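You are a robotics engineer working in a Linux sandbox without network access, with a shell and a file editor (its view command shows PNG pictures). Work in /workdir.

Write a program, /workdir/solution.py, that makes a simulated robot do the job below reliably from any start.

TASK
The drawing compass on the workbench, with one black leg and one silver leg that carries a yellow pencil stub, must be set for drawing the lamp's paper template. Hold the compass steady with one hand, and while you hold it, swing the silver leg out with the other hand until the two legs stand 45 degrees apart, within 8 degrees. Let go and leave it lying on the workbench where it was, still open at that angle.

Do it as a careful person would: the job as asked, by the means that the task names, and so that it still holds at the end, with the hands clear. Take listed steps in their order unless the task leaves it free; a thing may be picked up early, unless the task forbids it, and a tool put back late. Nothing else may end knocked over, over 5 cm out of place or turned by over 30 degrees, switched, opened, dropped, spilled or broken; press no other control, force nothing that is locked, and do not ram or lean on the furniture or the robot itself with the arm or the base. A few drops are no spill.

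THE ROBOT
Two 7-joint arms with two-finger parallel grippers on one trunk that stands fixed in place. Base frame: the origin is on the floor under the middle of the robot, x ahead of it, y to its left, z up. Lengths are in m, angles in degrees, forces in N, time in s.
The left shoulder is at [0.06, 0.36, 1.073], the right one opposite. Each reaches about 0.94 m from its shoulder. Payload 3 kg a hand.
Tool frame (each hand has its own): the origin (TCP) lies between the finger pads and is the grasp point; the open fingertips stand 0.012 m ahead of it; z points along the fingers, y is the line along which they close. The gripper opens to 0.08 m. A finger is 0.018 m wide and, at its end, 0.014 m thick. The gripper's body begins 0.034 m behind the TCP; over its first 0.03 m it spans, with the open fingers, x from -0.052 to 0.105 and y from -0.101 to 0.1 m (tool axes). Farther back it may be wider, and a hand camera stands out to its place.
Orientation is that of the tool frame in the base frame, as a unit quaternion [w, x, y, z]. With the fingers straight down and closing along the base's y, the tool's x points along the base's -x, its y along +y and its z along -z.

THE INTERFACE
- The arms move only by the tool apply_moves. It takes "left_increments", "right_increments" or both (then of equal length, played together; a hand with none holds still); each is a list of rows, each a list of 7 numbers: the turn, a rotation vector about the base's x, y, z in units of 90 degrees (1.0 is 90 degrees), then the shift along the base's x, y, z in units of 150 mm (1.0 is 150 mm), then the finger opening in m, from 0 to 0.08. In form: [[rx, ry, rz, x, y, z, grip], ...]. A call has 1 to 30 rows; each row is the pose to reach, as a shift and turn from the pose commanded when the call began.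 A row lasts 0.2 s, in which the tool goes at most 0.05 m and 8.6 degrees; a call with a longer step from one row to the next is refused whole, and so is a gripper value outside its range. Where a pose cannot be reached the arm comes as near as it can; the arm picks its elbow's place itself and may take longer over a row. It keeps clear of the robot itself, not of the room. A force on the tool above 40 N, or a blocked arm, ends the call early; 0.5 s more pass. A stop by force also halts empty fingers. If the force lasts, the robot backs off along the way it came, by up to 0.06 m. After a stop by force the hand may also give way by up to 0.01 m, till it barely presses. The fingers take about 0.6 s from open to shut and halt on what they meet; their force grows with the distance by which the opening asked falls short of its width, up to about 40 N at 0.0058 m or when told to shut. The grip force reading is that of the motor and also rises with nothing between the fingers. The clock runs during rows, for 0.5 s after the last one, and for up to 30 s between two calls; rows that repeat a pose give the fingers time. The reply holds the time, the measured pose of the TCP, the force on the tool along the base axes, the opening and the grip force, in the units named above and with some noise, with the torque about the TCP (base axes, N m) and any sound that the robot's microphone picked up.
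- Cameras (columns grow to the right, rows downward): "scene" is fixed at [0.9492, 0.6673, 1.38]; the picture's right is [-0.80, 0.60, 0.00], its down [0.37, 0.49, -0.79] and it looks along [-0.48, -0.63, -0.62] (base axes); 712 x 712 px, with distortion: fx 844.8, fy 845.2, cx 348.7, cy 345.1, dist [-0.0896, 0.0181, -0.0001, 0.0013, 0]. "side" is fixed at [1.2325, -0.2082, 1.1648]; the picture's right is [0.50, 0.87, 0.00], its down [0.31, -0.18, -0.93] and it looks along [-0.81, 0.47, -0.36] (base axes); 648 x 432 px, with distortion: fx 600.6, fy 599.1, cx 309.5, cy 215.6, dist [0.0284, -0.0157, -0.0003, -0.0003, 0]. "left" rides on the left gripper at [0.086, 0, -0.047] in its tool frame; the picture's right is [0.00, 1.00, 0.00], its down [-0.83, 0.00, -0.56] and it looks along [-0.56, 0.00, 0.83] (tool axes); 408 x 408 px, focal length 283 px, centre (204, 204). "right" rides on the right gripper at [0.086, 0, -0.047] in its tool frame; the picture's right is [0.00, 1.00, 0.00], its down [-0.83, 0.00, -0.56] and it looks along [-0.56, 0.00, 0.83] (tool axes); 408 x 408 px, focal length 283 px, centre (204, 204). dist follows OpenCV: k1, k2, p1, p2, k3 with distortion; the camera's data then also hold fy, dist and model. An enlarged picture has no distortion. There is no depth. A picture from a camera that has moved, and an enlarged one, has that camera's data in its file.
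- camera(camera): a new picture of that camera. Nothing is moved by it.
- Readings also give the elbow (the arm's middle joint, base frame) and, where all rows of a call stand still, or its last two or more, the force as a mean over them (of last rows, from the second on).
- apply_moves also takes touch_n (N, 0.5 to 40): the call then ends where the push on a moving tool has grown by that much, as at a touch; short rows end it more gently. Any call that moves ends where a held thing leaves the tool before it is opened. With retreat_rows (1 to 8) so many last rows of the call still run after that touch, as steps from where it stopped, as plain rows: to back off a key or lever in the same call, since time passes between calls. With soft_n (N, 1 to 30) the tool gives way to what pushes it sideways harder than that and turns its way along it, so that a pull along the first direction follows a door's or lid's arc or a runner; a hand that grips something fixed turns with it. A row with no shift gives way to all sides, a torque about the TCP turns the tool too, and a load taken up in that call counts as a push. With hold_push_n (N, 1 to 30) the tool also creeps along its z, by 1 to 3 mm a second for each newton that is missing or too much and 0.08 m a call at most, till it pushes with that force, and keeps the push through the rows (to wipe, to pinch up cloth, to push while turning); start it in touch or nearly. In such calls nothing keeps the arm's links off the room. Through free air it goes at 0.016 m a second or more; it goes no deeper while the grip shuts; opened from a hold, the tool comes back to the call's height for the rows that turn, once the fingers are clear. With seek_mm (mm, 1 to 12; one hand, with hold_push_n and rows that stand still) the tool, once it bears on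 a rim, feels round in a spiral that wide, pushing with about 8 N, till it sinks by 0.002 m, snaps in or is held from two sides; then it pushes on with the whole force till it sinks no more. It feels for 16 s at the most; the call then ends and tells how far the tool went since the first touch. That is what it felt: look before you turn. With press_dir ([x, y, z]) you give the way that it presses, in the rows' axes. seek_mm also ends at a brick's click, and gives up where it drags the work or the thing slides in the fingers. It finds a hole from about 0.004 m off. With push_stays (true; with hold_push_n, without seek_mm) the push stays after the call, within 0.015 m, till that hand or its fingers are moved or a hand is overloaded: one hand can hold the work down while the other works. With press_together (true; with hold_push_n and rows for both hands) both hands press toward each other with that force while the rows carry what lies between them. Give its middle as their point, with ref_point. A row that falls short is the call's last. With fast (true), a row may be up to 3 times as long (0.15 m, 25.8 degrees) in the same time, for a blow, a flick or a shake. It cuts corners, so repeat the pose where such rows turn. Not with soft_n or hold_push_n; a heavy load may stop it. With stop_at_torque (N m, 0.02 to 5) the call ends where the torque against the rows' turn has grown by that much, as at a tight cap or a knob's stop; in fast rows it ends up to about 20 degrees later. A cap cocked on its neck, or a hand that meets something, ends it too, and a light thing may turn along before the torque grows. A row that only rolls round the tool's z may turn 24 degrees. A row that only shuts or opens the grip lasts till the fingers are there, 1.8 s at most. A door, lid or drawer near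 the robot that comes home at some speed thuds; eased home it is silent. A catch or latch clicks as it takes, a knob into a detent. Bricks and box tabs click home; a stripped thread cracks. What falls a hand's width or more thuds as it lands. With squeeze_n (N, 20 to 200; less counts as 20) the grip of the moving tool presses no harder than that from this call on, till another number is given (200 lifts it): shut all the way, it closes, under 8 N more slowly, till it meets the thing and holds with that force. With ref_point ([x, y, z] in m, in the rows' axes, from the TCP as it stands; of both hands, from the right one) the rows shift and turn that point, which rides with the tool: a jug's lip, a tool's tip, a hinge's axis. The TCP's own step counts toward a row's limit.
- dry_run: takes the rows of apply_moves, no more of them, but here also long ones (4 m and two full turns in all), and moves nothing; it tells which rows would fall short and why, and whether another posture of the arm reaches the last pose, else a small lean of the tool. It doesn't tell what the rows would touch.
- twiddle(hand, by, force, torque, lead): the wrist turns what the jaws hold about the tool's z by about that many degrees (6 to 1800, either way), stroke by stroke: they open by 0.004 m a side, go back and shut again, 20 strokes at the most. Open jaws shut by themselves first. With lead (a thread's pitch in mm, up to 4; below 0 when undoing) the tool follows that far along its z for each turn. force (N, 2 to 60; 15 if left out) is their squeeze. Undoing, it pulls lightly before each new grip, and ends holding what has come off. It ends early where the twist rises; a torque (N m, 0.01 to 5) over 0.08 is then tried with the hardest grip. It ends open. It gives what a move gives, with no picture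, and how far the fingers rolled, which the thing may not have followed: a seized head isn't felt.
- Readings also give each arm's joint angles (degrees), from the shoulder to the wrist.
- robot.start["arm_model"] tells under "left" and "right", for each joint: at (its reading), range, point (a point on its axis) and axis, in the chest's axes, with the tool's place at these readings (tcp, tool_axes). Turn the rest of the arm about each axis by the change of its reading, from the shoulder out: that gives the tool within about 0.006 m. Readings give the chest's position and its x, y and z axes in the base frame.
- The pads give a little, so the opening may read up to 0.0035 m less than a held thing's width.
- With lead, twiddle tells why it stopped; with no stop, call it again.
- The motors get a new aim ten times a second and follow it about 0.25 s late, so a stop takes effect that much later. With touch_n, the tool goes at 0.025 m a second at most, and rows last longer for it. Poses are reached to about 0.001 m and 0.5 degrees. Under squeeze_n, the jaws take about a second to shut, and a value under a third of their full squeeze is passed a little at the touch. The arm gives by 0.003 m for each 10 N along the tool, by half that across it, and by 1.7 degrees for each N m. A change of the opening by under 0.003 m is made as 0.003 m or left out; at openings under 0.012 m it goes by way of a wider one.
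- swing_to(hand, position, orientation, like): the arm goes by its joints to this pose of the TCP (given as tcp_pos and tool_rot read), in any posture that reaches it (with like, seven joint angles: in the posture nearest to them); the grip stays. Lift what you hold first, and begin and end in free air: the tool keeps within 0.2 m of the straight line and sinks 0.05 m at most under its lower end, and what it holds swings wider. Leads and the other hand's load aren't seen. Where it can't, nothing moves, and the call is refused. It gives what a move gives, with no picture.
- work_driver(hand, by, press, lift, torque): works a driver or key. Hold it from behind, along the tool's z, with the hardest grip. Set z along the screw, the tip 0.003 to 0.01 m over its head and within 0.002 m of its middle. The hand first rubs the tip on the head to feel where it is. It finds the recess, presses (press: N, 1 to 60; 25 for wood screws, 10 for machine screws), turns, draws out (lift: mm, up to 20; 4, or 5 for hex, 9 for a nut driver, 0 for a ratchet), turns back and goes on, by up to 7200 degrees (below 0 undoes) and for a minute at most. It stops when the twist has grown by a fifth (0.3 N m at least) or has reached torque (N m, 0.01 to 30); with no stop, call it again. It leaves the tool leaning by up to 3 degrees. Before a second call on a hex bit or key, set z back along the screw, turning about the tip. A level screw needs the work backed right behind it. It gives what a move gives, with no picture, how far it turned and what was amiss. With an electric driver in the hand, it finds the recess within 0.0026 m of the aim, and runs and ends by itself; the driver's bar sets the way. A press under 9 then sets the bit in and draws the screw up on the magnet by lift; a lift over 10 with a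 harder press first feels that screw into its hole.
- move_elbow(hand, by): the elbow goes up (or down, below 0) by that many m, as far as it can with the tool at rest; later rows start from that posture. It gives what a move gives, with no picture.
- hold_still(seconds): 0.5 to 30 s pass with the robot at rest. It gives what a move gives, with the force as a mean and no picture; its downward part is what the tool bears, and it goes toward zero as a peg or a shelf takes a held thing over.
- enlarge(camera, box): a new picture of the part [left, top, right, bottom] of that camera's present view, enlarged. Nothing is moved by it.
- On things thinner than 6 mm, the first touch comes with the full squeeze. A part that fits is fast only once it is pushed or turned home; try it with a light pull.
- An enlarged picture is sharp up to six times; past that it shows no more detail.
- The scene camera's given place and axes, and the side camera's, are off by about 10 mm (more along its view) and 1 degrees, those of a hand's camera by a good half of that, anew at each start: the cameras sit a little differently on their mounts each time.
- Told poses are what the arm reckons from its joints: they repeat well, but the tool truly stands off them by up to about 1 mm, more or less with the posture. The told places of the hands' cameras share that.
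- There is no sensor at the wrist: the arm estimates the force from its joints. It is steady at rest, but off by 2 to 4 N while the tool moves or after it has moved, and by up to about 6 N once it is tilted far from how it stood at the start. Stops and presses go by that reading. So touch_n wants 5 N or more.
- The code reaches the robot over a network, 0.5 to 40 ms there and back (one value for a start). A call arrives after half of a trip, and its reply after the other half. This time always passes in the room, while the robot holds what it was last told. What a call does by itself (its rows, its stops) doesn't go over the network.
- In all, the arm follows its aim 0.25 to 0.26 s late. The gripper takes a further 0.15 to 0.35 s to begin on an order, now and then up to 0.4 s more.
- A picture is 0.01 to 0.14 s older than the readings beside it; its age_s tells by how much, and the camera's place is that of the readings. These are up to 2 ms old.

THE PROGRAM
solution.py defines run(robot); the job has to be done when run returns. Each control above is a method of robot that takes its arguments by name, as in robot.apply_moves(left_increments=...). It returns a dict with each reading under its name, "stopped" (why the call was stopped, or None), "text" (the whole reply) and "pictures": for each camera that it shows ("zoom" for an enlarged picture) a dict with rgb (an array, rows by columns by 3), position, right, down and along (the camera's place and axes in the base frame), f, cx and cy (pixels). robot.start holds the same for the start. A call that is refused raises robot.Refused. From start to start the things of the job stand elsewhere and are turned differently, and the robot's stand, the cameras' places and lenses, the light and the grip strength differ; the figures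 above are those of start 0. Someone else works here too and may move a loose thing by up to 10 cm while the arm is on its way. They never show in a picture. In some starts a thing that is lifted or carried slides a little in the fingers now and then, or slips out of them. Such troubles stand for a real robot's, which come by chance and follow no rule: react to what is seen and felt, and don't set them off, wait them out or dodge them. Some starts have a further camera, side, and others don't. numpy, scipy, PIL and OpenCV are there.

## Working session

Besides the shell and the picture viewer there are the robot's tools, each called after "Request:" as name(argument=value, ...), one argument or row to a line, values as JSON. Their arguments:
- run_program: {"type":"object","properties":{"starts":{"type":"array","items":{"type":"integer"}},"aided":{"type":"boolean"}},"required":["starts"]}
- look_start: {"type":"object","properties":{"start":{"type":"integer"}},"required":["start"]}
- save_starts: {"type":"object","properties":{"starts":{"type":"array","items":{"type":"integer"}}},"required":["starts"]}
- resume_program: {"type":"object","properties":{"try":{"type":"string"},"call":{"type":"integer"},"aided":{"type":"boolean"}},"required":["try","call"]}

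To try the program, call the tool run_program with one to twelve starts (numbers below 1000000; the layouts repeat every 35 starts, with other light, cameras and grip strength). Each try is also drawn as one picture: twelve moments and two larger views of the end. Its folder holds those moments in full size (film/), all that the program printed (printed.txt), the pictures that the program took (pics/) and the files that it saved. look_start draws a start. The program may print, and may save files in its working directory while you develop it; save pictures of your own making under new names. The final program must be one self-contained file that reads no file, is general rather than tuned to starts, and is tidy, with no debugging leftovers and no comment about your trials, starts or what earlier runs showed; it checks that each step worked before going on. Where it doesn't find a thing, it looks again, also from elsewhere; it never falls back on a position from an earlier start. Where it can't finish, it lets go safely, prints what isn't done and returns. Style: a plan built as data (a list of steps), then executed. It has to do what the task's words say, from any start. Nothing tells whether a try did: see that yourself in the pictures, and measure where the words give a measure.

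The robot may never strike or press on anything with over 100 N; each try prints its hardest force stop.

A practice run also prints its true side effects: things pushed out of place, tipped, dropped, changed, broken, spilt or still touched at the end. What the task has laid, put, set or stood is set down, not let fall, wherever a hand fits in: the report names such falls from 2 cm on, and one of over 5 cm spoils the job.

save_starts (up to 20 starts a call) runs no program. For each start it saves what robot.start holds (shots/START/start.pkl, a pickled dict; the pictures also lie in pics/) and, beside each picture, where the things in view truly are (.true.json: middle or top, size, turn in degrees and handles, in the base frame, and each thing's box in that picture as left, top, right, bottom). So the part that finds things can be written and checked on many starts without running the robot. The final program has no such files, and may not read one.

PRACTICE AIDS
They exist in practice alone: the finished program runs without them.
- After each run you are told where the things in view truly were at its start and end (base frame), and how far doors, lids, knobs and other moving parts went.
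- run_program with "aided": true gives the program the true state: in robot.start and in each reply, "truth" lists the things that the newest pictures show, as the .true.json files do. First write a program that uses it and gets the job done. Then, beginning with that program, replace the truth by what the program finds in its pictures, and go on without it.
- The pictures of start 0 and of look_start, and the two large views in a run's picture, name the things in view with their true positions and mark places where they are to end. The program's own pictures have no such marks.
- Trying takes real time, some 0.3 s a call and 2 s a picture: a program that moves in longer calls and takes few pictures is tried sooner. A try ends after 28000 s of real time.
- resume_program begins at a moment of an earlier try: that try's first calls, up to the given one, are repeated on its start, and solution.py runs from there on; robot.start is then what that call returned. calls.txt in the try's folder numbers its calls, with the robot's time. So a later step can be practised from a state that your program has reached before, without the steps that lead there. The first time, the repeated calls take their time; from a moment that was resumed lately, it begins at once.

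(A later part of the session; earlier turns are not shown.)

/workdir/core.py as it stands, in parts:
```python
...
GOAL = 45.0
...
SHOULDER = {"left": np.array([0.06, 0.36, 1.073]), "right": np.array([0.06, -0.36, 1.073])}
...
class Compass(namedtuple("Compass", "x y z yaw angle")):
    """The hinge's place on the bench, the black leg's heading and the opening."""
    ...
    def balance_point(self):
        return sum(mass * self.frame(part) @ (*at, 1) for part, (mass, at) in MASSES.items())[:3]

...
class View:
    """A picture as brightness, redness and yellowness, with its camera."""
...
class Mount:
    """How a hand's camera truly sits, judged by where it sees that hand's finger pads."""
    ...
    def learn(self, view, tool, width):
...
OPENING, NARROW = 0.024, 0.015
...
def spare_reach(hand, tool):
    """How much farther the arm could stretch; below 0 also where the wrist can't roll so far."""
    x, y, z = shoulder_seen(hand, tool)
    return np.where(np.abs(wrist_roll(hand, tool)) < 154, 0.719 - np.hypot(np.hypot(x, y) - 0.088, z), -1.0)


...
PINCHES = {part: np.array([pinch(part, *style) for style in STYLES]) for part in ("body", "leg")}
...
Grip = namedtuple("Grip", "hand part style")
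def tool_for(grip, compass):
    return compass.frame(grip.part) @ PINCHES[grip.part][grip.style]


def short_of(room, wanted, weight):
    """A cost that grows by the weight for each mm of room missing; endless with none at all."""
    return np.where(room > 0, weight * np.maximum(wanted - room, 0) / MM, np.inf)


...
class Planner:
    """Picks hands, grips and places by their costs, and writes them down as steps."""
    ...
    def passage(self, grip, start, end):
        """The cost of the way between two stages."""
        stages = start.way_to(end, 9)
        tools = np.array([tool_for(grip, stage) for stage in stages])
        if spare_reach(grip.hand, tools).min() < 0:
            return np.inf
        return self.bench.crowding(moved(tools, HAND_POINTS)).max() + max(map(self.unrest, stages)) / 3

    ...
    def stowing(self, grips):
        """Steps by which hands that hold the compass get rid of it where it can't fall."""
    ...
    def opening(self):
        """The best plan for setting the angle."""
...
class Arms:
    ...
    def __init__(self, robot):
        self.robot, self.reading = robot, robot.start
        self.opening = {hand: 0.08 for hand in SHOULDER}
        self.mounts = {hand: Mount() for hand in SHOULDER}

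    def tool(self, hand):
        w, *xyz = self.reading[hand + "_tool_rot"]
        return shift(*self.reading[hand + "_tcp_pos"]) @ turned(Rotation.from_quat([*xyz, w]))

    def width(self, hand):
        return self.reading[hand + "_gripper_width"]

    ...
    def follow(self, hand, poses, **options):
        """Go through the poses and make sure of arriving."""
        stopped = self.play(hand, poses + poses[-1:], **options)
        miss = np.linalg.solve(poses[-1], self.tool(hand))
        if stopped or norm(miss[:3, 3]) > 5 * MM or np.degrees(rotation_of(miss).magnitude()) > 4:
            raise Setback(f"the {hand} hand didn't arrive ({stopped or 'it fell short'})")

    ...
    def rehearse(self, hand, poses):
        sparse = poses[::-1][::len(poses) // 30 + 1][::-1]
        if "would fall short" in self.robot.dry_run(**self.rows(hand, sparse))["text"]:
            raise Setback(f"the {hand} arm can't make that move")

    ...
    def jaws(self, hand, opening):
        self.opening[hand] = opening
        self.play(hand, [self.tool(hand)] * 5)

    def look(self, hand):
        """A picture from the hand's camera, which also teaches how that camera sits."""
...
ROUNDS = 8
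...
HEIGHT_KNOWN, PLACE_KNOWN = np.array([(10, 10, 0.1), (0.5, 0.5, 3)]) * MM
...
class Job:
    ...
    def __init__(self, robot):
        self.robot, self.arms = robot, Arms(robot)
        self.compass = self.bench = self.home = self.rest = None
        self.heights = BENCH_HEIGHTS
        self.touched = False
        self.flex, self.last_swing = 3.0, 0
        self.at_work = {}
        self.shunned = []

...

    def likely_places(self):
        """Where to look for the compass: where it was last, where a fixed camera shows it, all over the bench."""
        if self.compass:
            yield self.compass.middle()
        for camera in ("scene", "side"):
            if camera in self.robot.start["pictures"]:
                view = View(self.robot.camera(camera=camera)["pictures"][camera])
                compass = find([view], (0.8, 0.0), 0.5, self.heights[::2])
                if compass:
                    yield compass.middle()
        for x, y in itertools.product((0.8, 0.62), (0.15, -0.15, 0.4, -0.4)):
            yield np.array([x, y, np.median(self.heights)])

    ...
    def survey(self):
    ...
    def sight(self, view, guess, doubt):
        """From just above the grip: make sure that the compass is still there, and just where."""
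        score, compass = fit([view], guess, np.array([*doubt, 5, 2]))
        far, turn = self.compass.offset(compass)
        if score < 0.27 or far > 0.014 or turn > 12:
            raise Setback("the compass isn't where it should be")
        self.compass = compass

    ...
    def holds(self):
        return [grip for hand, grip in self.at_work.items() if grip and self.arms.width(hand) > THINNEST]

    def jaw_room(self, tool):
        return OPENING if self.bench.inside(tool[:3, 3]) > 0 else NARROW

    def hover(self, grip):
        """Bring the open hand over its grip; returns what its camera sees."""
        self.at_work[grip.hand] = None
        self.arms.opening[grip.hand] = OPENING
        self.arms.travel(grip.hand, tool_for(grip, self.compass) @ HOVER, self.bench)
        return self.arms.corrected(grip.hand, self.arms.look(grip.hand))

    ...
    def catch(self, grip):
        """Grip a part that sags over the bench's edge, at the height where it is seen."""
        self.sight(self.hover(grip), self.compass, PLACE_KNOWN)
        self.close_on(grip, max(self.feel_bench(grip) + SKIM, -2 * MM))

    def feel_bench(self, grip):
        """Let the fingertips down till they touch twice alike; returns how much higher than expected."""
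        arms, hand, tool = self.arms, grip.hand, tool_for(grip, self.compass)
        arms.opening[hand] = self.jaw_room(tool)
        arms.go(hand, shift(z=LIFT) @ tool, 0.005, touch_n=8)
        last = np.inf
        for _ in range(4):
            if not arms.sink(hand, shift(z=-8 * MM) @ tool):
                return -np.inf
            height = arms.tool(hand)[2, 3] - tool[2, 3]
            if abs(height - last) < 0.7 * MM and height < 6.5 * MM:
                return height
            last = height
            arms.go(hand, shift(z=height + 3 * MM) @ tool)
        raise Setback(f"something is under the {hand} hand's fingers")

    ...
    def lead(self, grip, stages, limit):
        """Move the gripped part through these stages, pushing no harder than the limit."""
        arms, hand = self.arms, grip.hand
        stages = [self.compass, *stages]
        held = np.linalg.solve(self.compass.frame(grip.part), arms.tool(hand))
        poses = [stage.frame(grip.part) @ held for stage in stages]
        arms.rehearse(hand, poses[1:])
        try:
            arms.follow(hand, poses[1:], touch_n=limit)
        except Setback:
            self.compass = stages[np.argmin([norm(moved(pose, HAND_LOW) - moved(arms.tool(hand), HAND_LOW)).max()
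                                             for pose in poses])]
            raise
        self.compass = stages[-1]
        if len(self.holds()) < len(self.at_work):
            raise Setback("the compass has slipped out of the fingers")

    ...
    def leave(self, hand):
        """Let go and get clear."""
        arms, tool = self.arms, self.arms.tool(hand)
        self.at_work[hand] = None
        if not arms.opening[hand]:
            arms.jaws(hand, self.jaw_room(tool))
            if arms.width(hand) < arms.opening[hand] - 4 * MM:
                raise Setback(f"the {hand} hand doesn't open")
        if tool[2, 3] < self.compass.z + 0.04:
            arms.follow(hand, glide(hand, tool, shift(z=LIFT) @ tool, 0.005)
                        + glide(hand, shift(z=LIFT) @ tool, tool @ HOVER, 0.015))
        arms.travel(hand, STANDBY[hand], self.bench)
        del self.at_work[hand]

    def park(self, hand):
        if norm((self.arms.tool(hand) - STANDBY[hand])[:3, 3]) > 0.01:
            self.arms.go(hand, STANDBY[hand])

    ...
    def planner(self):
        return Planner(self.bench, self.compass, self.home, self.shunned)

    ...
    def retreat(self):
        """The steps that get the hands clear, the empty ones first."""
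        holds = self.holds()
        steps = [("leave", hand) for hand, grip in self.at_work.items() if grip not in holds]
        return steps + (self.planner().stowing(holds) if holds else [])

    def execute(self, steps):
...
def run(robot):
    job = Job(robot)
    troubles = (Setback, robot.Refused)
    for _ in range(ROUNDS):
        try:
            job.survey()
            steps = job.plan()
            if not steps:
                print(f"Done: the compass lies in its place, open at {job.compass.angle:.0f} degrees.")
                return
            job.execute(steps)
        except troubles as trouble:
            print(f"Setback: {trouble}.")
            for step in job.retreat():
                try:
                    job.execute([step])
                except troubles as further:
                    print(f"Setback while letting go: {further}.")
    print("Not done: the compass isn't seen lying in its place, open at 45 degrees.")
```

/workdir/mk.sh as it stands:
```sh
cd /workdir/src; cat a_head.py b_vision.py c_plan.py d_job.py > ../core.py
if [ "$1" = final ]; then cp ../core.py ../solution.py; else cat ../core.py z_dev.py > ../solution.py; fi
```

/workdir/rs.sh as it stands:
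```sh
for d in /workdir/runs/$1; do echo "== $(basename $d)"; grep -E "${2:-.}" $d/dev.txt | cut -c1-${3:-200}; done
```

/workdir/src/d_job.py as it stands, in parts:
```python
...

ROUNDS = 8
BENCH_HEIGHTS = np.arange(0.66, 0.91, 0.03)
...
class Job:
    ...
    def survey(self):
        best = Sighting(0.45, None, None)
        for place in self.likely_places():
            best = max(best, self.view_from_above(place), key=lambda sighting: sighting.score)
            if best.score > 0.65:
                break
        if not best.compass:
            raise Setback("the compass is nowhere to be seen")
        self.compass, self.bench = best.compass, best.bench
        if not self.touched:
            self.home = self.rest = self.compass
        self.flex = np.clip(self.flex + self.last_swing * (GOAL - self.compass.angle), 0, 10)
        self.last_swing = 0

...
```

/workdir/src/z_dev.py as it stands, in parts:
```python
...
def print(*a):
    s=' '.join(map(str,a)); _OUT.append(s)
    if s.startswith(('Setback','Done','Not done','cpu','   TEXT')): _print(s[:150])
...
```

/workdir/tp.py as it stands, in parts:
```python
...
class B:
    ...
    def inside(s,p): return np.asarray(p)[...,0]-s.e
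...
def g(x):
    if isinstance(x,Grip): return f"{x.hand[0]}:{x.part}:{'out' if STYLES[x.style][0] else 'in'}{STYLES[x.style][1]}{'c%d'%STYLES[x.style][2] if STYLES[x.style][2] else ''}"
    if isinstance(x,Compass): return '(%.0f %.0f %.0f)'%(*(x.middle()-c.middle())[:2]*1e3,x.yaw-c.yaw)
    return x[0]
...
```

View /workdir/pics/z.png

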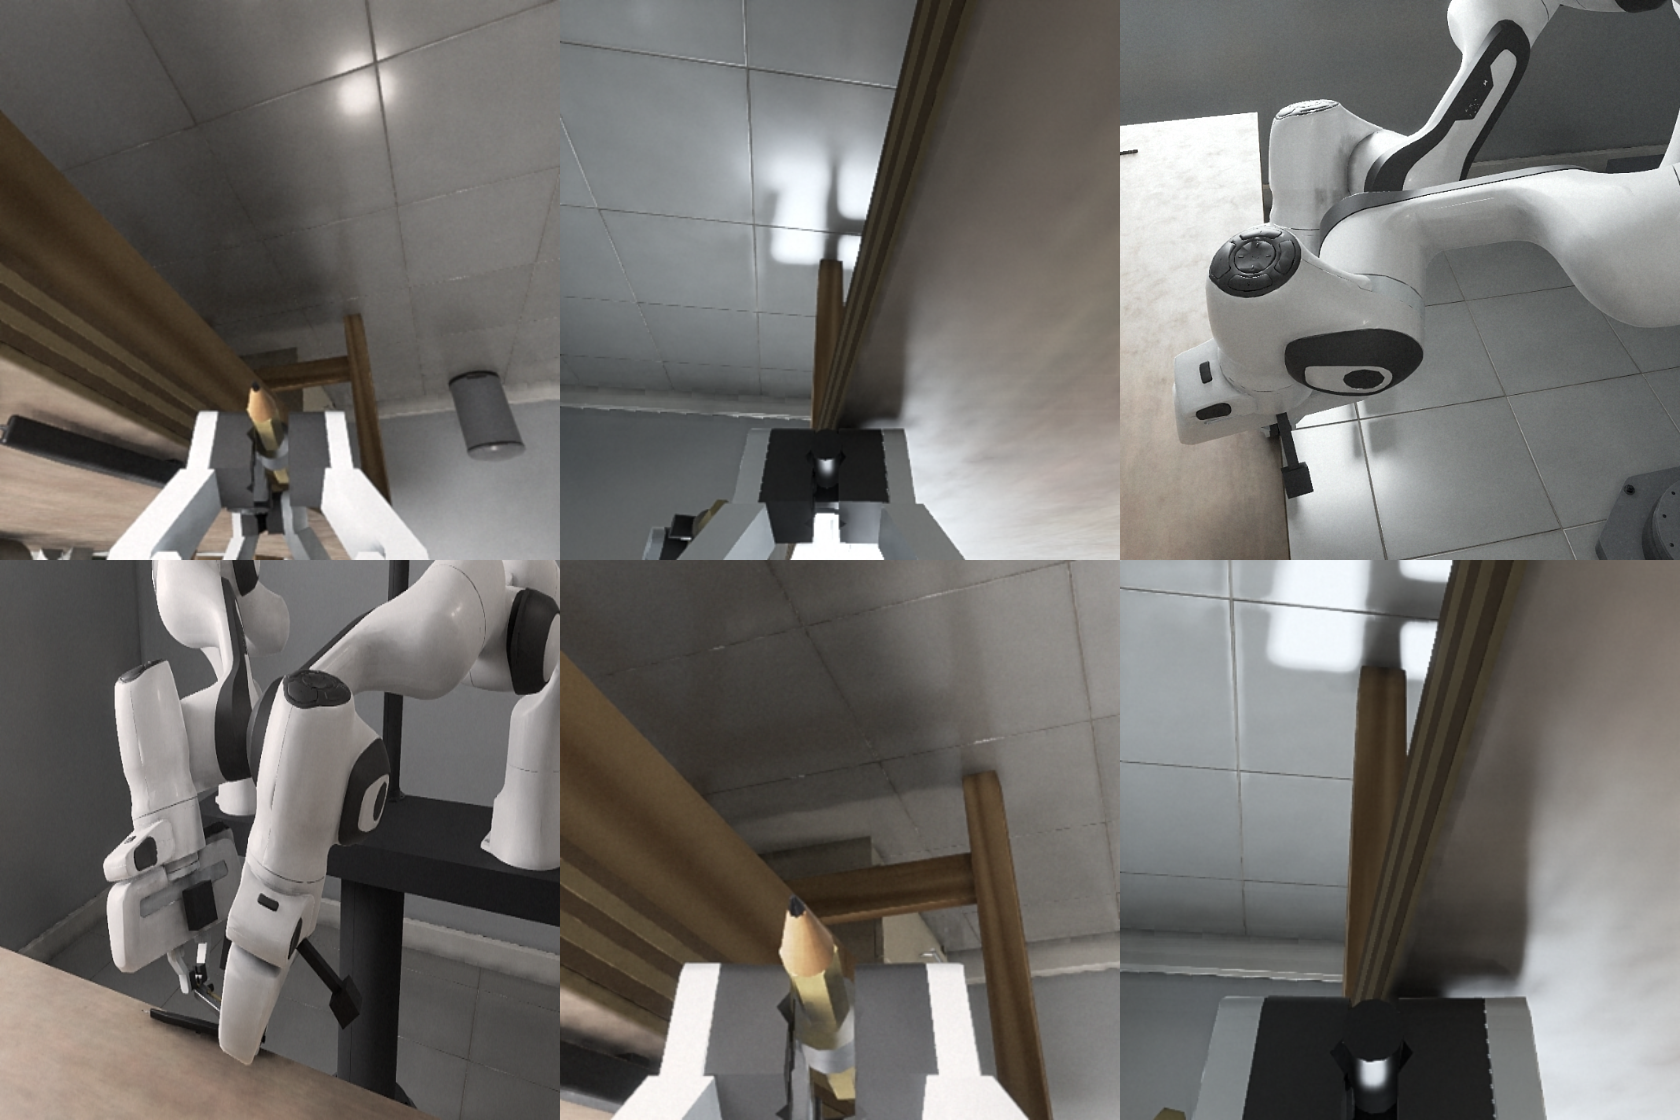

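```bash
cd /workdir && python - <<'EOF'
def sub(path, old, new):
    s=open(path).read()
    assert s.count(old)==1, (path, old, s.count(old))
    open(path,'w').write(s.replace(old,new))
J='src/d_job.py'; P='src/c_plan.py'
sub(P,'''        if spare_reach(grip.hand, tools).min() < 0:
            return np.inf
''','''        spare = spare_reach(grip.hand, tools)
        if spare.min() < min(spare[0], 0):
            return np.inf
''')
sub(P,'''def short_of(''','''def as_held(grip, tool, compass):
    """Where the compass is, going by the tool that has this grip."""
    frame = tool @ np.linalg.inv(PINCHES[grip.part][grip.style])
    heading = np.degrees(np.arctan2(frame[1, 0], frame[0, 0]))
    return compass._replace(x=frame[0, 3], y=frame[1, 3], yaw=heading + compass.angle * (grip.part == "leg"))


def short_of(''')
s=open(J).read()
a=s.index('        stages = [self.compass, *stages]\n'); b=s.index('        self.compass = stages[-1]\n')
s=s[:a]+'''        held = np.linalg.solve(self.compass.frame(grip.part), arms.tool(hand))
        poses = [stage.frame(grip.part) @ held for stage in stages]
        arms.rehearse(hand, poses)
        arms.follow(hand, poses, touch_n=limit)
'''+s[b:]
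open(J,'w').write(s)
sub(J,'''        return steps + (self.planner().stowing(holds) if holds else [])
''','''        if holds:
            self.compass = as_held(holds[0], self.arms.tool(holds[0].hand), self.compass)
            steps += self.planner().stowing(holds)
        return steps
''')
sub(J,'''self.flex, self.last_swing = 3.0, 0''','''self.flex, self.last_swing = 2.0, 0''')
sub(J,'''        self.mounts = {hand: Mount() for hand in SHOULDER}
''','''        self.mounts = {hand: Mount() for hand in SHOULDER}
        for hand, mount in self.mounts.items():
            mount.learn(View(robot.start["pictures"][hand]), self.tool(hand), self.width(hand))
''')
sub(J,'''    def likely_places(self):''','''    def calibrate(self, hand):
        """Show a hand's camera its finger pads as they stand over a grip."""
        self.park(hand)
        self.arms.jaws(hand, OPENING)
        self.arms.look(hand)

    def likely_places(self):''')
sub(J,'''    def jaw_room(self, tool):
        return OPENING if self.bench.inside(tool[:3, 3]) > 0 else NARROW

''','')
sub(J,'''        self.sight(self.hover(grip), self.compass, PLACE_KNOWN)
''','''        self.sight(self.hover(grip), self.compass, PLACE_KNOWN)
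        self.arms.opening[grip.hand] = NARROW
''')
sub(J,'''        arms.opening[hand] = self.jaw_room(tool)
''','')
sub(J,'''            arms.jaws(hand, self.jaw_room(tool))
''','''            arms.jaws(hand, OPENING if self.bench.inside(tool[:3, 3]) > 0 else NARROW)
''')
sub(J,'''    troubles = (Setback, robot.Refused)
    for _ in range(ROUNDS):
        try:
            job.survey()
''','''    troubles = (Setback, robot.Refused)
    preparations = [("calibrate", "left"), ("calibrate", "right")]
    for _ in range(ROUNDS):
        try:
            job.execute([*preparations, ("survey",)])
            preparations = []
''')
EOF
sh mk.sh; python - <<'EOF'
from core import *
from tp import B
import tp
c=Compass(0.831,0.051,0.78,-83,33.6); tp.c=c
for h,p,s in (('left','body',1),('left','body',2),('right','leg',2)):
  for dx in (0,0.004,-0.006):
    for ang in (12,33,50):
        cc=c._replace(x=c.x+dx,angle=ang)
        P=Planner(B(0.834),cc,cc,[]); g=Grip(h,p,s)
        st=P.stowing([g]); print(h,s,dx,ang,round(float(spare_reach(h,tool_for(g,cc))),3),[x[0]+' '+tp.g(x[-1]) for x in st], [round(B(0.834).inside(x[-1].balance_point()),3) for x in st if len(x)==3])
EOF
```

```text
left 1 0 12 0.003 ['carry (45 30 30)', 'leave l'] [np.float64(0.036)]
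left 1 0 33 0.003 ['carry (45 30 30)', 'leave l'] [np.float64(0.024)]
left 1 0 50 0.003 ['carry (60 30 45)', 'leave l'] [np.float64(0.031)]
left 1 0.004 12 -0.001 ['carry (34 0 30)', 'leave l'] [np.float64(0.025)]
left 1 0.004 33 -0.001 ['carry (49 -0 45)', 'leave l'] [np.float64(0.03)]
left 1 0.004 50 -0.001 ['carry (64 45 45)', 'leave l'] [np.float64(0.035)]
left 1 -0.006 12 0.008 ['carry (39 15 30)', 'leave l'] [np.float64(0.03)]
left 1 -0.006 33 0.008 ['carry (54 15 45)', 'leave l'] [np.float64(0.035)]
left 1 -0.006 50 0.008 ['carry (54 15 45)', 'leave l'] [np.float64(0.025)]
left 2 0 12 0.009 ['carry (45 0 30)', 'leave l'] [np.float64(0.036)]
left 2 0 33 0.009 ['carry (45 0 30)', 'leave l'] [np.float64(0.024)]
left 2 0 50 0.009 ['carry (60 30 30)', 'leave l'] [np.float64(0.03)]
left 2 0.004 12 0.005 ['carry (34 30 15)', 'leave l'] [np.float64(0.025)]
left 2 0.004 33 0.005 ['carry (49 0 30)', 'leave l'] [np.float64(0.028)]
left 2 0.004 50 0.005 ['carry (64 -0 45)', 'leave l'] [np.float64(0.035)]
left 2 -0.006 12 0.014 ['carry (39 0 30)', 'leave l'] [np.float64(0.03)]
left 2 -0.006 33 0.014 ['carry (54 15 30)', 'leave l'] [np.float64(0.033)]
left 2 -0.006 50 0.014 ['carry (54 15 30)', 'leave l'] [np.float64(0.024)]
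right 2 0 12 0.015 ['carry (30 0 -30)', 'leave r'] [np.float64(0.026)]
right 2 0 33 0.064 ['carry (45 -0 0)', 'leave r'] [np.float64(0.026)]
right 2 0 50 0.089 ['carry (60 -0 0)', 'leave r'] [np.float64(0.035)]
right 2 0.004 12 0.011 ['carry (34 -15 -15)', 'leave r'] [np.float64(0.028)]
right 2 0.004 33 0.06 ['carry (49 -0 0)', 'leave r'] [np.float64(0.03)]
right 2 0.004 50 0.085 ['carry (64 -0 0)', 'leave r'] [np.float64(0.039)]
right 2 -0.006 12 0.02 ['carry (39 0 -30)', 'leave r'] [np.float64(0.035)]
right 2 -0.006 33 0.069 ['carry (54 -0 0)', 'leave r'] [np.float64(0.035)]
right 2 -0.006 50 0.094 ['carry (54 -0 0)', 'leave r'] [np.float64(0.029)]
```

Request:
run_program(
  starts=[73,38,108,143,35,36,37,39,40,41,42,43],
  aided=true,
)

```text
start 73: the program ran to its end; ended at 198 s after 86 calls; force stops 0; side effects: none; picture: runs/016_start73/film.png
truly, at the start (base frame, m): drawing compass middle [0.855, -0.02, 0.786], turned -103.0 degrees; compass leg middle [0.828, -0.029, 0.784], turned to 12.0 degrees (shut 0.0, open 75.0)
truly, at the end (base frame, m): drawing compass middle [0.879, -0.017, 0.786], turned -102.0 degrees; compass leg middle [0.824, 0.007, 0.784], turned to 47.3 degrees (shut 0.0, open 75.0)
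truly, parts that move: compass leg turns from 0 (shut) to 75 (open) degrees: 12 at the start, 12 to 47.3 on the way, 47.3 at the end
Done: the compass lies in its place, open at 47 degrees.
cpu 50

start 38: the program ran to its end; ended at 200 s after 88 calls; force stops 0; side effects: none; picture: runs/016_start38/film.png
truly, at the start (base frame, m): drawing compass middle [0.855, -0.02, 0.786], turned -103.0 degrees; compass leg middle [0.828, -0.029, 0.784], turned to 12.0 degrees (shut 0.0, open 75.0)
truly, at the end (base frame, m): drawing compass middle [0.875, -0.019, 0.786], turned -101.0 degrees; compass leg middle [0.82, 0.002, 0.784], turned to 46.4 degrees (shut 0.0, open 75.0)
truly, parts that move: compass leg turns from 0 (shut) to 75 (open) degrees: 12 at the start, 12 to 46.4 on the way, 46.4 at the end
Done: the compass lies in its place, open at 46 degrees.
cpu 51

start 108: the program ran to its end; ended at 256 s after 109 calls; force stops 0; side effects: none; picture: runs/016_start108/film.png
truly, at the start (base frame, m): drawing compass middle [0.855, -0.02, 0.786], turned -103.0 degrees; compass leg middle [0.828, -0.029, 0.784], turned to 12.0 degrees (shut 0.0, open 75.0)
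truly, at the end (base frame, m): drawing compass middle [0.878, -0.017, 0.786], turned -101.0 degrees; compass leg middle [0.823, 0.006, 0.784], turned to 47.6 degrees (shut 0.0, open 75.0)
truly, parts that move: compass leg turns from 0 (shut) to 75 (open) degrees: 12 at the start, 12 to 47.6 on the way, 47.6 at the end
Setback: the right hand didn't arrive (stopped in row 5 (right hand): the held thing left the tool; the commanded pose is now the measured one).
Setback: the right hand didn't arrive (stopped in row 18 (right hand): the held thing left the tool; the commanded pose is now the measured one).
Done: the compass lies in its place, open at 47 degrees.
cpu 64

start 143: the program ran to its end; ended at 195 s after 85 calls; force stops 0; side effects: none; picture: runs/016_start143/film.png
truly, at the start (base frame, m): drawing compass middle [0.855, -0.02, 0.786], turned -103.0 degrees; compass leg middle [0.828, -0.029, 0.784], turned to 12.0 degrees (shut 0.0, open 75.0)
truly, at the end (base frame, m): drawing compass middle [0.878, -0.021, 0.786], turned -101.0 degrees; compass leg middle [0.823, 0.002, 0.784], turned to 48.0 degrees (shut 0.0, open 75.0)
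truly, parts that move: compass leg turns from 0 (shut) to 75 (open) degrees: 12 at the start, 12 to 48.7 on the way, 48 at the end
Done: the compass lies in its place, open at 48 degrees.
cpu 49

start 35: the program ran to its end; ended at 137 s after 63 calls; force stops 0; side effects: none; picture: runs/016_start35/film.png
truly, at the start (base frame, m): drawing compass middle [0.766, 0.197, 0.786], turned -155.0 degrees; compass leg middle [0.743, 0.213, 0.786], turned to 12.0 degrees (shut 0.0, open 75.0)
truly, at the end (base frame, m): drawing compass middle [0.769, 0.195, 0.786], turned -152.0 degrees; compass leg middle [0.753, 0.253, 0.786], turned to 48.5 degrees (shut 0.0, open 75.0)
truly, parts that move: compass leg turns from 0 (shut) to 75 (open) degrees: 12 at the start, 12 to 48.6 on the way, 48.5 at the end
Done: the compass lies in its place, open at 48 degrees.
cpu 29

start 36: the program ran to its end; ended at 129 s after 61 calls; force stops 0; side effects: none; picture: runs/016_start36/film.png
truly, at the start (base frame, m): drawing compass middle [0.833, 0.11, 0.786], turned -62.0 degrees; compass leg middle [0.819, 0.086, 0.786], turned to 12.0 degrees (shut 0.0, open 75.0)
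truly, at the end (base frame, m): drawing compass middle [0.836, 0.115, 0.786], turned -60.0 degrees; compass leg middle [0.78, 0.095, 0.786], turned to 46.7 degrees (shut 0.0, open 75.0)
truly, parts that move: compass leg turns from 0 (shut) to 75 (open) degrees: 12 at the start, 12 to 46.7 on the way, 46.7 at the end
Done: the compass lies in its place, open at 47 degrees.
cpu 30

start 37: the program ran to its end; ended at 120 s after 57 calls; force stops 0; side effects: none; picture: runs/016_start37/film.png
truly, at the start (base frame, m): drawing compass middle [0.696, -0.003, 0.786], turned -73.0 degrees; compass leg middle [0.677, -0.025, 0.786], turned to 12.0 degrees (shut 0.0, open 75.0); pipe lamp body middle [0.958, 0.31, 0.836], turned -114.0 degrees
truly, at the end (base frame, m): drawing compass middle [0.697, -0.003, 0.786], turned -72.0 degrees; compass leg middle [0.64, -0.011, 0.786], turned to 45.7 degrees (shut 0.0, open 75.0)
truly, parts that move: compass leg turns from 0 (shut) to 75 (open) degrees: 12 at the start, 12 to 45.7 on the way, 45.7 at the end
Done: the compass lies in its place, open at 46 degrees.
cpu 28

start 39: the program ran to its end; ended at 173 s after 82 calls; force stops 0; side effects: none; picture: runs/016_start39/film.png
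truly, at the start (base frame, m): drawing compass middle [0.858, 0.051, 0.786], turned -84.0 degrees; compass leg middle [0.836, 0.033, 0.786], turned to 12.0 degrees (shut 0.0, open 75.0)
truly, at the end (base frame, m): drawing compass middle [0.856, 0.052, 0.786], turned -82.0 degrees; compass leg middle [0.797, 0.055, 0.786], turned to 47.6 degrees (shut 0.0, open 75.0)
truly, parts that move: compass leg turns from 0 (shut) to 75 (open) degrees: 12 at the start, 12 to 47.6 on the way, 47.6 at the end
Done: the compass lies in its place, open at 47 degrees.
cpu 35

start 40: the program ran to its end; ended at 116 s after 59 calls; force stops 0; side effects: none; picture: runs/016_start40/film.png
truly, at the start (base frame, m): drawing compass middle [0.678, 0.147, 0.786], turned -52.0 degrees; compass leg middle [0.668, 0.121, 0.786], turned to 12.0 degrees (shut 0.0, open 75.0)
truly, at the end (base frame, m): drawing compass middle [0.688, 0.146, 0.786], turned -52.0 degrees; compass leg middle [0.635, 0.119, 0.786], turned to 47.9 degrees (shut 0.0, open 75.0)
truly, parts that move: compass leg turns from 0 (shut) to 75 (open) degrees: 12 at the start, 12 to 48 on the way, 47.9 at the end
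Done: the compass lies in its place, open at 48 degrees.
cpu 27

start 41: the program ran to its end; ended at 162 s after 73 calls; force stops 0; side effects: none; picture: runs/016_start41/film.png
truly, at the start (base frame, m): drawing compass middle [0.784, 0.172, 0.786], turned 157.0 degrees; compass leg middle [0.78, 0.2, 0.786], turned to 12.0 degrees (shut 0.0, open 75.0)
truly, at the end (base frame, m): drawing compass middle [0.787, 0.172, 0.786], turned 167.0 degrees; compass leg middle [0.811, 0.226, 0.786], turned to 47.1 degrees (shut 0.0, open 75.0)
truly, parts that move: compass leg turns from 0 (shut) to 75 (open) degrees: 12 at the start, 12 to 49.6 on the way, 47.1 at the end
Done: the compass lies in its place, open at 47 degrees.
cpu 43

start 42: the program ran to its end; ended at 140 s after 65 calls; force stops 0; side effects: none; picture: runs/016_start42/film.png
truly, at the start (base frame, m): drawing compass middle [0.702, 0.253, 0.786], turned -173.0 degrees; compass leg middle [0.684, 0.275, 0.786], turned to 12.0 degrees (shut 0.0, open 75.0)
truly, at the end (base frame, m): drawing compass middle [0.702, 0.248, 0.786], turned -175.0 degrees; compass leg middle [0.707, 0.305, 0.786], turned to 45.5 degrees (shut 0.0, open 75.0)
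truly, parts that move: compass leg turns from 0 (shut) to 75 (open) degrees: 12 at the start, 11.8 to 45.5 on the way, 45.5 at the end
Done: the compass lies in its place, open at 45 degrees.
cpu 28

start 43: the program ran to its end; ended at 181 s after 82 calls; force stops 0; side effects: none; picture: runs/016_start43/film.png
truly, at the start (base frame, m): drawing compass middle [0.82, -0.017, 0.786], turned 99.0 degrees; compass leg middle [0.842, 0.001, 0.786], turned to 12.0 degrees (shut 0.0, open 75.0); teaspoon middle [0.98, -0.115, 0.787], turned -8.0 degrees; pencil middle [0.86, -0.535, 0.784], turned 4.0 degrees; paper sheet middle [1.005, -0.35, 0.78], its own corners [[0.897, -0.204, 0.78], [0.903, -0.5, 0.78], [1.112, -0.497, 0.78], [1.107, -0.2, 0.78]], 100% lying open
truly, at the end (base frame, m): drawing compass middle [0.818, -0.02, 0.786], turned 91.0 degrees; compass leg middle [0.874, -0.028, 0.786], turned to 45.0 degrees (shut 0.0, open 75.0)
truly, parts that move: compass leg turns from 0 (shut) to 75 (open) degrees: 12 at the start, 11.8 to 45 on the way, 45 at the end
Done: the compass lies in its place, open at 45 degrees.
cpu 35
```

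```bash
cd /workdir && sh rs.sh '016_start108' . 190; sh rs.sh '016_start41' . 190; sh rs.sh '016_start35' . 190; sh rs.sh '016_start143' 'lead|take' 190
```

```text
== 016_start108
    fit 1 score 0.9 guess [-2.6, 0.7, 1.1, 0.0, 0.1] -> [0.9, -2.1, 6.9, -0.0, 0.0]
survey (0.852 -0.021 257 12) err [0.9, -2.1, 6.9, -0.0, 0.0] edge 0.831 0.0 inside 0.013 things 8221 t 40.1
plan [('catch', 'r:leg:out19'), ('carry', 'r:leg:out19', '(0.912 -0.081 247 12)'), ('leave', 'right')]
    fit 1 score 0.72 guess [0.9, -2.1, 6.9, -0.0, 0.0] -> [1.1, -1.5, 3.2, 0.2, -1.2]
    feel -4.4
    shut 0.0056
  catch r:leg:out19 t=59.9 w=0.0236,0.0056 g=0.1,41.4 Mz=0.03,0.19 true=(0.855 -0.020 -102 12) err=[1.0, -1.5, 3.2, -0.8, -1.2]
    lead 10.8 t=61.0 w=0.0236,0.0056 g=0.0,41.1 Mz=0.02,0.03 true=(0.855 -0.020 -102 12) err=[1.0, -1.5, 13.2, -0.8, -1.2]
   stopped: stopped in row 5 (right hand): the held thing left the tool; the commanded pose is now the measured one
Setback: the right hand didn't arrive (stopped in row 5 (right hand): the held thing left the tool; the commanded pose is now the measured one).
retreat [('leave', 'right')]
  leave right t=71.6 w=0.0236,0.015 g=0.0,0.1 Mz=-0.11,-0.1 true=(0.858 -0.027 -101 12) err=[-4.5, -4.6, 13.2, -1.8, -1.2]
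    fit 1 score 0.95 guess [-3.1, 1.4, -1.0, -0.3, 0.3] -> [0.5, -2.3, 5.6, -0.4, -0.0]
survey (0.855 -0.027 259 12) err [0.5, -2.3, 5.6, -0.4, -0.0] edge 0.832 0.0 inside 0.014 things 7968 t 94.5
plan [('catch', 'r:leg:out14'), ('carry', 'r:leg:out14', '(0.915 -0.127 249 12)'), ('leave', 'right')]
    fit 1 score 0.75 guess [0.5, -2.3, 5.6, -0.4, -0.0] -> [0.7, -1.7, 1.3, -0.1, -0.9]
    feel -1.4
    shut 0.0056
  catch r:leg:out14 t=111.9 w=0.0236,0.0056 g=0.1,40.6 Mz=-0.02,-0.09 true=(0.857 -0.027 -101 12) err=[0.5, -0.7, 1.3, -0.1, -0.9]
    lead 11.1 t=113.1 w=0.0236,0.0056 g=0.0,41.0 Mz=-0.02,-0.08 true=(0.857 -0.027 -101 12) err=[0.5, -0.7, 11.3, -0.1, -0.9]
   stopped: stopped in row 18 (right hand): the held thing left the tool; the commanded pose is now the measured one
Setback: the right hand didn't arrive (stopped in row 18 (right hand): the held thing left the tool; the commanded pose is now the measured one).
retreat [('leave', 'right')]
  leave right t=126.0 w=0.0236,0.024 g=0.1,0.1 Mz=-0.05,-0.01 true=(0.895 -0.092 -103 12) err=[-54.7, -54.5, 11.3, 1.9, -0.9]
    fit 1 score 0.97 guess [-2.9, 1.2, -0.9, 0.6, -0.1] -> [-2.2, -0.2, 1.6, 0.4, 0.1]
survey (0.896 -0.090 257 12) err [-2.2, -0.2, 1.6, 0.4, 0.1] edge 0.833 0.0 inside 0.054 things 8158 t 148.7
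plan [('take', 'r:leg:out19'), ('slide', 'r:leg:out19', '(0.836 0.010 277 12)'), ('take', 'l:body:out14'), ('swing', 'r:leg:out19'), ('leave', 'left'), ('slide', 'r:leg:out19', '(0.876 -0.02
    fit 1 score 0.87 guess [-2.2, -0.2, 1.6, 0.4, 0.1] -> [1.3, -1.3, 1.6, 0.5, -0.6]
    feel -1.6
    fit 1 score 0.89 guess [1.3, -1.3, 0.0, 0.5, -0.6] -> [-1.8, -0.4, 0.0, 0.6, -0.2]
    shut 0.0058
  take r:leg:out19 t=176.7 w=0.0236,0.0058 g=0.1,41.0 Mz=-0.04,-0.06 true=(0.896 -0.091 -103 12) err=[-0.6, -1.2, 0.0, 0.6, -0.2]
  slide r:leg:out19 (0.836 0.010 277 12) t=182.8 w=0.0236,0.0058 g=0.1,40.6 Mz=-0.07,0.18 true=(0.836 0.009 -83 12) err=[-1.1, -0.5, 0.0, 0.4, -0.2]
    fit 1 score 0.51 guess [-1.1, -0.5, 0.0, 0.4, -0.2] -> [2.2, 1.0, 0.0, 1.5, 0.6]
    feel 1.0
    shut 0.0052
  take l:body:out14 t=199.4 w=0.0052,0.0058 g=41.5,40.6 Mz=-0.17,-0.01 true=(0.837 0.007 -83 12) err=[0.1, 0.3, 0.0, 1.5, 0.6]
    lead 24.6 t=201.6 w=0.0056,0.0062 g=41.1,41.2 Mz=-0.56,0.79 true=(0.835 0.010 -85 18) err=[2.2, 8.2, 0.0, 3.5, 6.2]
    lead 33.3 t=203.7 w=0.0056,0.0062 g=41.2,41.1 Mz=-0.59,0.78 true=(0.837 0.011 -84 27) err=[4.5, 8.6, 0.0, 2.5, 6.4]
    lead 41.3 t=205.9 w=0.0056,0.0062 g=41.2,41.4 Mz=-0.46,0.8 true=(0.837 0.011 -84 35) err=[5.8, 8.4, 0.0, 2.5, 6.0]
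    lead 49.3 t=208.1 w=0.0054,0.006 g=40.9,40.1 Mz=-0.62,0.66 true=(0.838 0.011 -84 44) err=[7.0, 7.0, 0.0, 2.5, 5.4]
    lead 52.6 t=210.3 w=0.0054,0.006 g=41.2,41.2 Mz=-0.46,0.74 true=(0.838 0.010 -84 48) err=[6.6, 7.0, 0.0, 2.5, 5.0]
    lead 45.0 t=212.4 w=0.0052,0.0058 g=40.9,40.9 Mz=0.13,-0.35 true=(0.840 0.007 -81 48) err=[-0.1, -0.7, 0.0, -0.5, -2.6]
  leave left t=226.1 w=0.0152,0.0056 g=0.1,41.0 Mz=0.07,-0.04 true=(0.839 0.011 -80 48) err=[4.2, 0.6, 0.0, -1.5, -2.6]
  slide r:leg:out19 (0.876 -0.021 257 45) t=229.8 w=0.0152,0.0056 g=0.1,40.9 Mz=0.04,-0.1 true=(0.878 -0.017 -101 48) err=[4.4, 0.6, 0.0, -2.0, -2.6]
  leave right t=239.1 w=0.0152,0.0156 g=0.0,0.1 Mz=-0.17,-0.02 true=(0.878 -0.017 -101 48) err=[4.4, 0.6, 0.0, -2.0, -2.6]
    fit 1 score 0.97 guess [-2.8, 1.0, 0.1, 0.1, -0.0] -> [1.3, -3.1, 6.9, -0.0, -0.9]
survey (0.875 -0.017 259 47) err [1.3, -3.1, 6.9, -0.0, -0.9] edge 0.832 0.0 inside 0.021 things 7719 t 255.7
plan []
Done: the compass lies in its place, open at 47 degrees.
cpu 64
== 016_start41
    fit 1 score 0.69 guess [-2.8, -0.3, 3.3, -0.2, -1.7] -> [-5.0, -0.5, -1.9, -0.2, -0.7]
survey (0.788 0.171 157 11) err [-5.0, -0.5, -1.9, -0.2, -0.7] edge 0.486 0.0 inside 0.312 things 10663 t 63.2
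plan [('take', 'l:leg:out19'), ('slide', 'l:leg:out19', '(0.648 0.131 137 11)'), ('take', 'r:body:out14'), ('swing', 'l:leg:out19'), ('leave', 'right'), ('slide', 'l:leg:out19', '(0.788 0.17
    fit 1 score 0.75 guess [-5.0, -0.5, -1.9, -0.2, -0.7] -> [-4.1, 1.7, -1.9, -0.4, 0.3]
    feel 2.4
    fit 1 score 0.85 guess [-4.1, 1.7, 0.4, -0.4, 0.3] -> [0.2, 0.2, 0.4, -0.5, -0.7]
    shut 0.0057
  take l:leg:out19 t=79.9 w=0.0057,0.0239 g=43.8,0.0 Mz=0.12,-0.19 true=(0.784 0.172 157 12) err=[0.2, 0.2, 0.4, -0.5, -0.7]
  slide l:leg:out19 (0.648 0.131 137 11) t=87.4 w=0.0057,0.0239 g=44.5,0.1 Mz=0.08,-0.22 true=(0.648 0.129 138 12) err=[0.4, -0.3, 0.4, -1.2, -0.7]
    fit 1 score 0.46 guess [0.4, -0.3, 0.4, -1.2, -0.7] -> [-2.0, -0.6, 0.4, -0.8, -0.2]
    feel -0.3
    shut 0.0053
  take r:body:out14 t=106.0 w=0.0057,0.0053 g=44.1,44.1 Mz=-0.11,-0.01 true=(0.647 0.130 137 12) err=[-2.7, -1.3, 0.4, 0.2, -0.2]
    lead 23.8 t=108.2 w=0.0059,0.0055 g=44.4,44.2 Mz=0.5,-0.17 true=(0.649 0.130 136 21) err=[-1.9, 6.8, 0.4, 1.2, 3.1]
    lead 31.8 t=110.4 w=0.0059,0.0055 g=44.1,44.1 Mz=0.61,-0.17 true=(0.648 0.129 137 29) err=[-0.6, 6.9, 0.4, 0.2, 3.0]
    lead 39.8 t=112.6 w=0.0059,0.0055 g=43.6,44.1 Mz=0.45,-0.23 true=(0.648 0.129 137 37) err=[0.5, 6.7, 0.4, 0.2, 2.8]
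    lead 47.8 t=114.8 w=0.0057,0.0055 g=43.8,43.6 Mz=0.43,-0.17 true=(0.648 0.129 137 45) err=[1.6, 6.4, 0.4, 0.2, 2.6]
    lead 51.9 t=117.0 w=0.0057,0.0055 g=43.9,43.9 Mz=0.42,-0.12 true=(0.647 0.129 137 50) err=[1.4, 5.4, 0.4, 0.2, 2.3]
    lead 45.0 t=119.1 w=0.0057,0.0055 g=43.3,43.5 Mz=-0.32,0.14 true=(0.647 0.129 138 47) err=[-2.8, -1.3, 0.4, -0.8, -2.3]
  leave right t=130.6 w=0.0057,0.0244 g=44.1,0.0 Mz=0.18,-0.08 true=(0.649 0.130 139 47) err=[-1.2, 1.5, 0.4, -1.8, -2.1]
  slide l:leg:out19 (0.788 0.171 165 45) t=138.7 w=0.0057,0.0244 g=44.2,0.1 Mz=0.1,-0.12 true=(0.787 0.172 167 47) err=[-1.7, 2.4, 0.4, -2.2, -2.1]
  leave left t=147.3 w=0.0237,0.0244 g=0.1,0.0 Mz=-0.15,-0.22 true=(0.787 0.172 167 47) err=[-1.7, 2.4, 0.4, -2.2, -2.1]
    fit 1 score 0.81 guess [-2.9, 0.6, 0.4, -0.5, 0.2] -> [-3.9, 0.7, -1.2, -0.1, -0.1]
survey (0.791 0.170 167 47) err [-3.9, 0.7, -1.2, -0.1, -0.1] edge 0.49 0.0 inside 0.325 things 9801 t 162.2
plan []
Done: the compass lies in its place, open at 47 degrees.
cpu 43
== 016_start35
    fit 1 score 0.93 guess [-1.0, 3.0, 2.0, -0.6, -0.0] -> [-0.1, 2.5, 3.9, -0.7, -0.3]
survey (0.767 0.196 204 12) err [-0.1, 2.5, 3.9, -0.7, -0.3] edge 0.633 0.0 inside 0.135 things 9669 t 37.8
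plan [('take', 'l:leg:out19'), ('slide', 'l:leg:out19', '(0.707 0.156 104 12)'), ('take', 'r:body:out14'), ('swing', 'l:leg:out19'), ('leave', 'right'), ('slide', 'l:leg:out19', '(0.767 0.19
    fit 1 score 0.91 guess [-0.1, 2.5, 3.9, -0.7, -0.3] -> [5.9, -0.1, 3.9, -1.2, -1.0]
    feel -3.1
    fit 1 score 0.88 guess [5.9, -0.1, 0.8, -1.2, -1.0] -> [0.8, 0.9, 0.8, -0.7, -0.2]
    shut 0.0056
  take l:leg:out19 t=54.4 w=0.0056,0.0241 g=38.0,0.0 Mz=-0.01,0.06 true=(0.766 0.197 -155 12) err=[0.8, 0.9, 0.8, -0.7, -0.2]
  slide l:leg:out19 (0.707 0.156 104 12) t=64.9 w=0.0056,0.0241 g=37.8,0.0 Mz=0.03,0.17 true=(0.707 0.155 105 12) err=[0.7, -0.0, 0.8, -0.7, -0.2]
    fit 1 score 0.69 guess [0.7, -0.0, 0.8, -0.7, -0.2] -> [0.1, 0.5, 0.8, -0.6, -0.2]
    feel -0.8
    shut 0.0053
  take r:body:out14 t=81.8 w=0.0056,0.0053 g=37.7,37.9 Mz=-0.06,-0.07 true=(0.707 0.156 104 12) err=[-1.1, -0.3, 0.8, 0.4, -0.2]
    lead 23.8 t=83.9 w=0.0059,0.0056 g=37.9,37.8 Mz=0.6,-0.01 true=(0.707 0.155 104 20) err=[-0.6, 7.7, 0.8, 0.4, 3.8]
    lead 32.1 t=86.1 w=0.0059,0.0053 g=37.8,38.4 Mz=0.45,0.0 true=(0.707 0.155 104 29) err=[0.6, 8.3, 0.8, 0.4, 3.5]
    lead 40.1 t=88.2 w=0.0059,0.0053 g=37.8,38.4 Mz=0.52,0.06 true=(0.707 0.155 104 37) err=[1.8, 8.1, 0.8, 0.4, 3.2]
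    lead 48.1 t=90.3 w=0.0059,0.0053 g=37.9,37.6 Mz=0.37,0.07 true=(0.706 0.156 104 45) err=[1.8, 7.0, 0.8, 0.4, 2.9]
    lead 51.3 t=92.5 w=0.0059,0.0053 g=38.1,38.0 Mz=0.3,0.05 true=(0.706 0.156 104 49) err=[2.2, 6.9, 0.8, 0.4, 2.7]
    lead 45.0 t=94.6 w=0.0059,0.0056 g=38.5,38.2 Mz=-0.34,0.39 true=(0.704 0.156 106 48) err=[-1.4, -1.2, 0.8, -1.6, -3.5]
  leave right t=104.4 w=0.0056,0.0245 g=38.0,0.1 Mz=0.1,0.05 true=(0.705 0.153 108 48) err=[1.4, 1.1, 0.8, -3.6, -3.5]
  slide l:leg:out19 (0.767 0.196 204 45) t=114.9 w=0.0056,0.0245 g=37.9,0.0 Mz=-0.01,-0.01 true=(0.770 0.195 -152 48) err=[1.8, 1.6, 0.8, -3.7, -3.5]
  leave left t=122.9 w=0.0238,0.0245 g=0.0,0.0 Mz=0.18,0.05 true=(0.770 0.195 -152 48) err=[1.8, 1.6, 0.8, -3.7, -3.5]
    fit 1 score 0.95 guess [-0.4, 2.1, 2.6, -0.9, -0.6] -> [-0.3, 2.5, 3.1, -0.9, -0.5]
survey (0.771 0.193 207 48) err [-0.3, 2.5, 3.1, -0.9, -0.5] edge 0.633 0.0 inside 0.143 things 6154 t 136.8
plan []
Done: the compass lies in its place, open at 48 degrees.
cpu 29
== 016_start143
    lead 11.6 t=57.7 w=0.0237,0.0056 g=0.0,37.7 Mz=-0.05,0.07 true=(0.855 -0.020 -103 12) err=[2.7, -0.2, 10.0, -0.5, -0.4]
plan [('take', 'r:leg:out19'), ('slide', 'r:leg:out19', '(0.835 -0.002 277 12)'), ('take', 'l:body:out14'), ('swing', 'r:leg:out19'), ('leave', 'left'), ('slide', 'r:leg:out19', '(0.878 -0.0
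  take r:leg:out19 t=121.1 w=0.0237,0.0059 g=0.0,37.6 Mz=0.11,0.06 true=(0.915 -0.079 -113 12) err=[2.5, -0.4, -0.5, -0.3, -0.5]
  take l:body:out14 t=143.6 w=0.0056,0.0056 g=38.1,38.2 Mz=0.06,-0.12 true=(0.835 -0.001 -83 12) err=[-0.9, 1.0, -0.5, 0.4, 0.3]
    lead 24.4 t=145.7 w=0.0056,0.0059 g=38.3,37.8 Mz=0.0,0.47 true=(0.836 0.002 -84 21) err=[1.3, 6.9, -0.5, 1.4, 3.5]
    lead 32.4 t=147.8 w=0.0056,0.0059 g=38.2,38.4 Mz=-0.04,0.47 true=(0.837 0.002 -83 29) err=[2.6, 6.9, -0.5, 0.4, 3.0]
    lead 40.4 t=149.9 w=0.0056,0.0059 g=37.6,38.5 Mz=-0.09,0.19 true=(0.837 0.002 -83 38) err=[3.7, 6.7, -0.5, 0.4, 2.8]
    lead 48.4 t=152.0 w=0.0056,0.0059 g=37.7,37.7 Mz=0.01,0.27 true=(0.837 0.002 -83 46) err=[4.8, 6.4, -0.5, 0.4, 2.5]
    lead 51.0 t=154.2 w=0.0056,0.0056 g=38.1,38.0 Mz=-0.04,0.35 true=(0.837 0.002 -83 49) err=[5.2, 6.2, -0.5, 0.4, 2.3]
    lead 45.0 t=156.3 w=0.0056,0.0059 g=37.7,37.7 Mz=0.32,-0.34 true=(0.838 -0.001 -81 48) err=[-1.0, 0.1, -0.5, -1.6, -3.1]
```

```bash
cd /workdir && python - <<'EOF'
def sub(path, old, new):
    s=open(path).read()
    assert s.count(old)==1, (path, old, s.count(old))
    open(path,'w').write(s.replace(old,new))
J='src/d_job.py'
sub(J,'''self.flex, self.last_swing = 2.0, 0''','''self.flex, self.last_swing = 0.0, 0''')
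sub(J,'''(GOAL - self.compass.angle), 0, 10)''','''(GOAL - self.compass.angle), -4, 8)''')
sub(J,'''ROUNDS = 8''','''ROUNDS = 10''')
EOF
sh mk.sh
```

```text
(no output)
```

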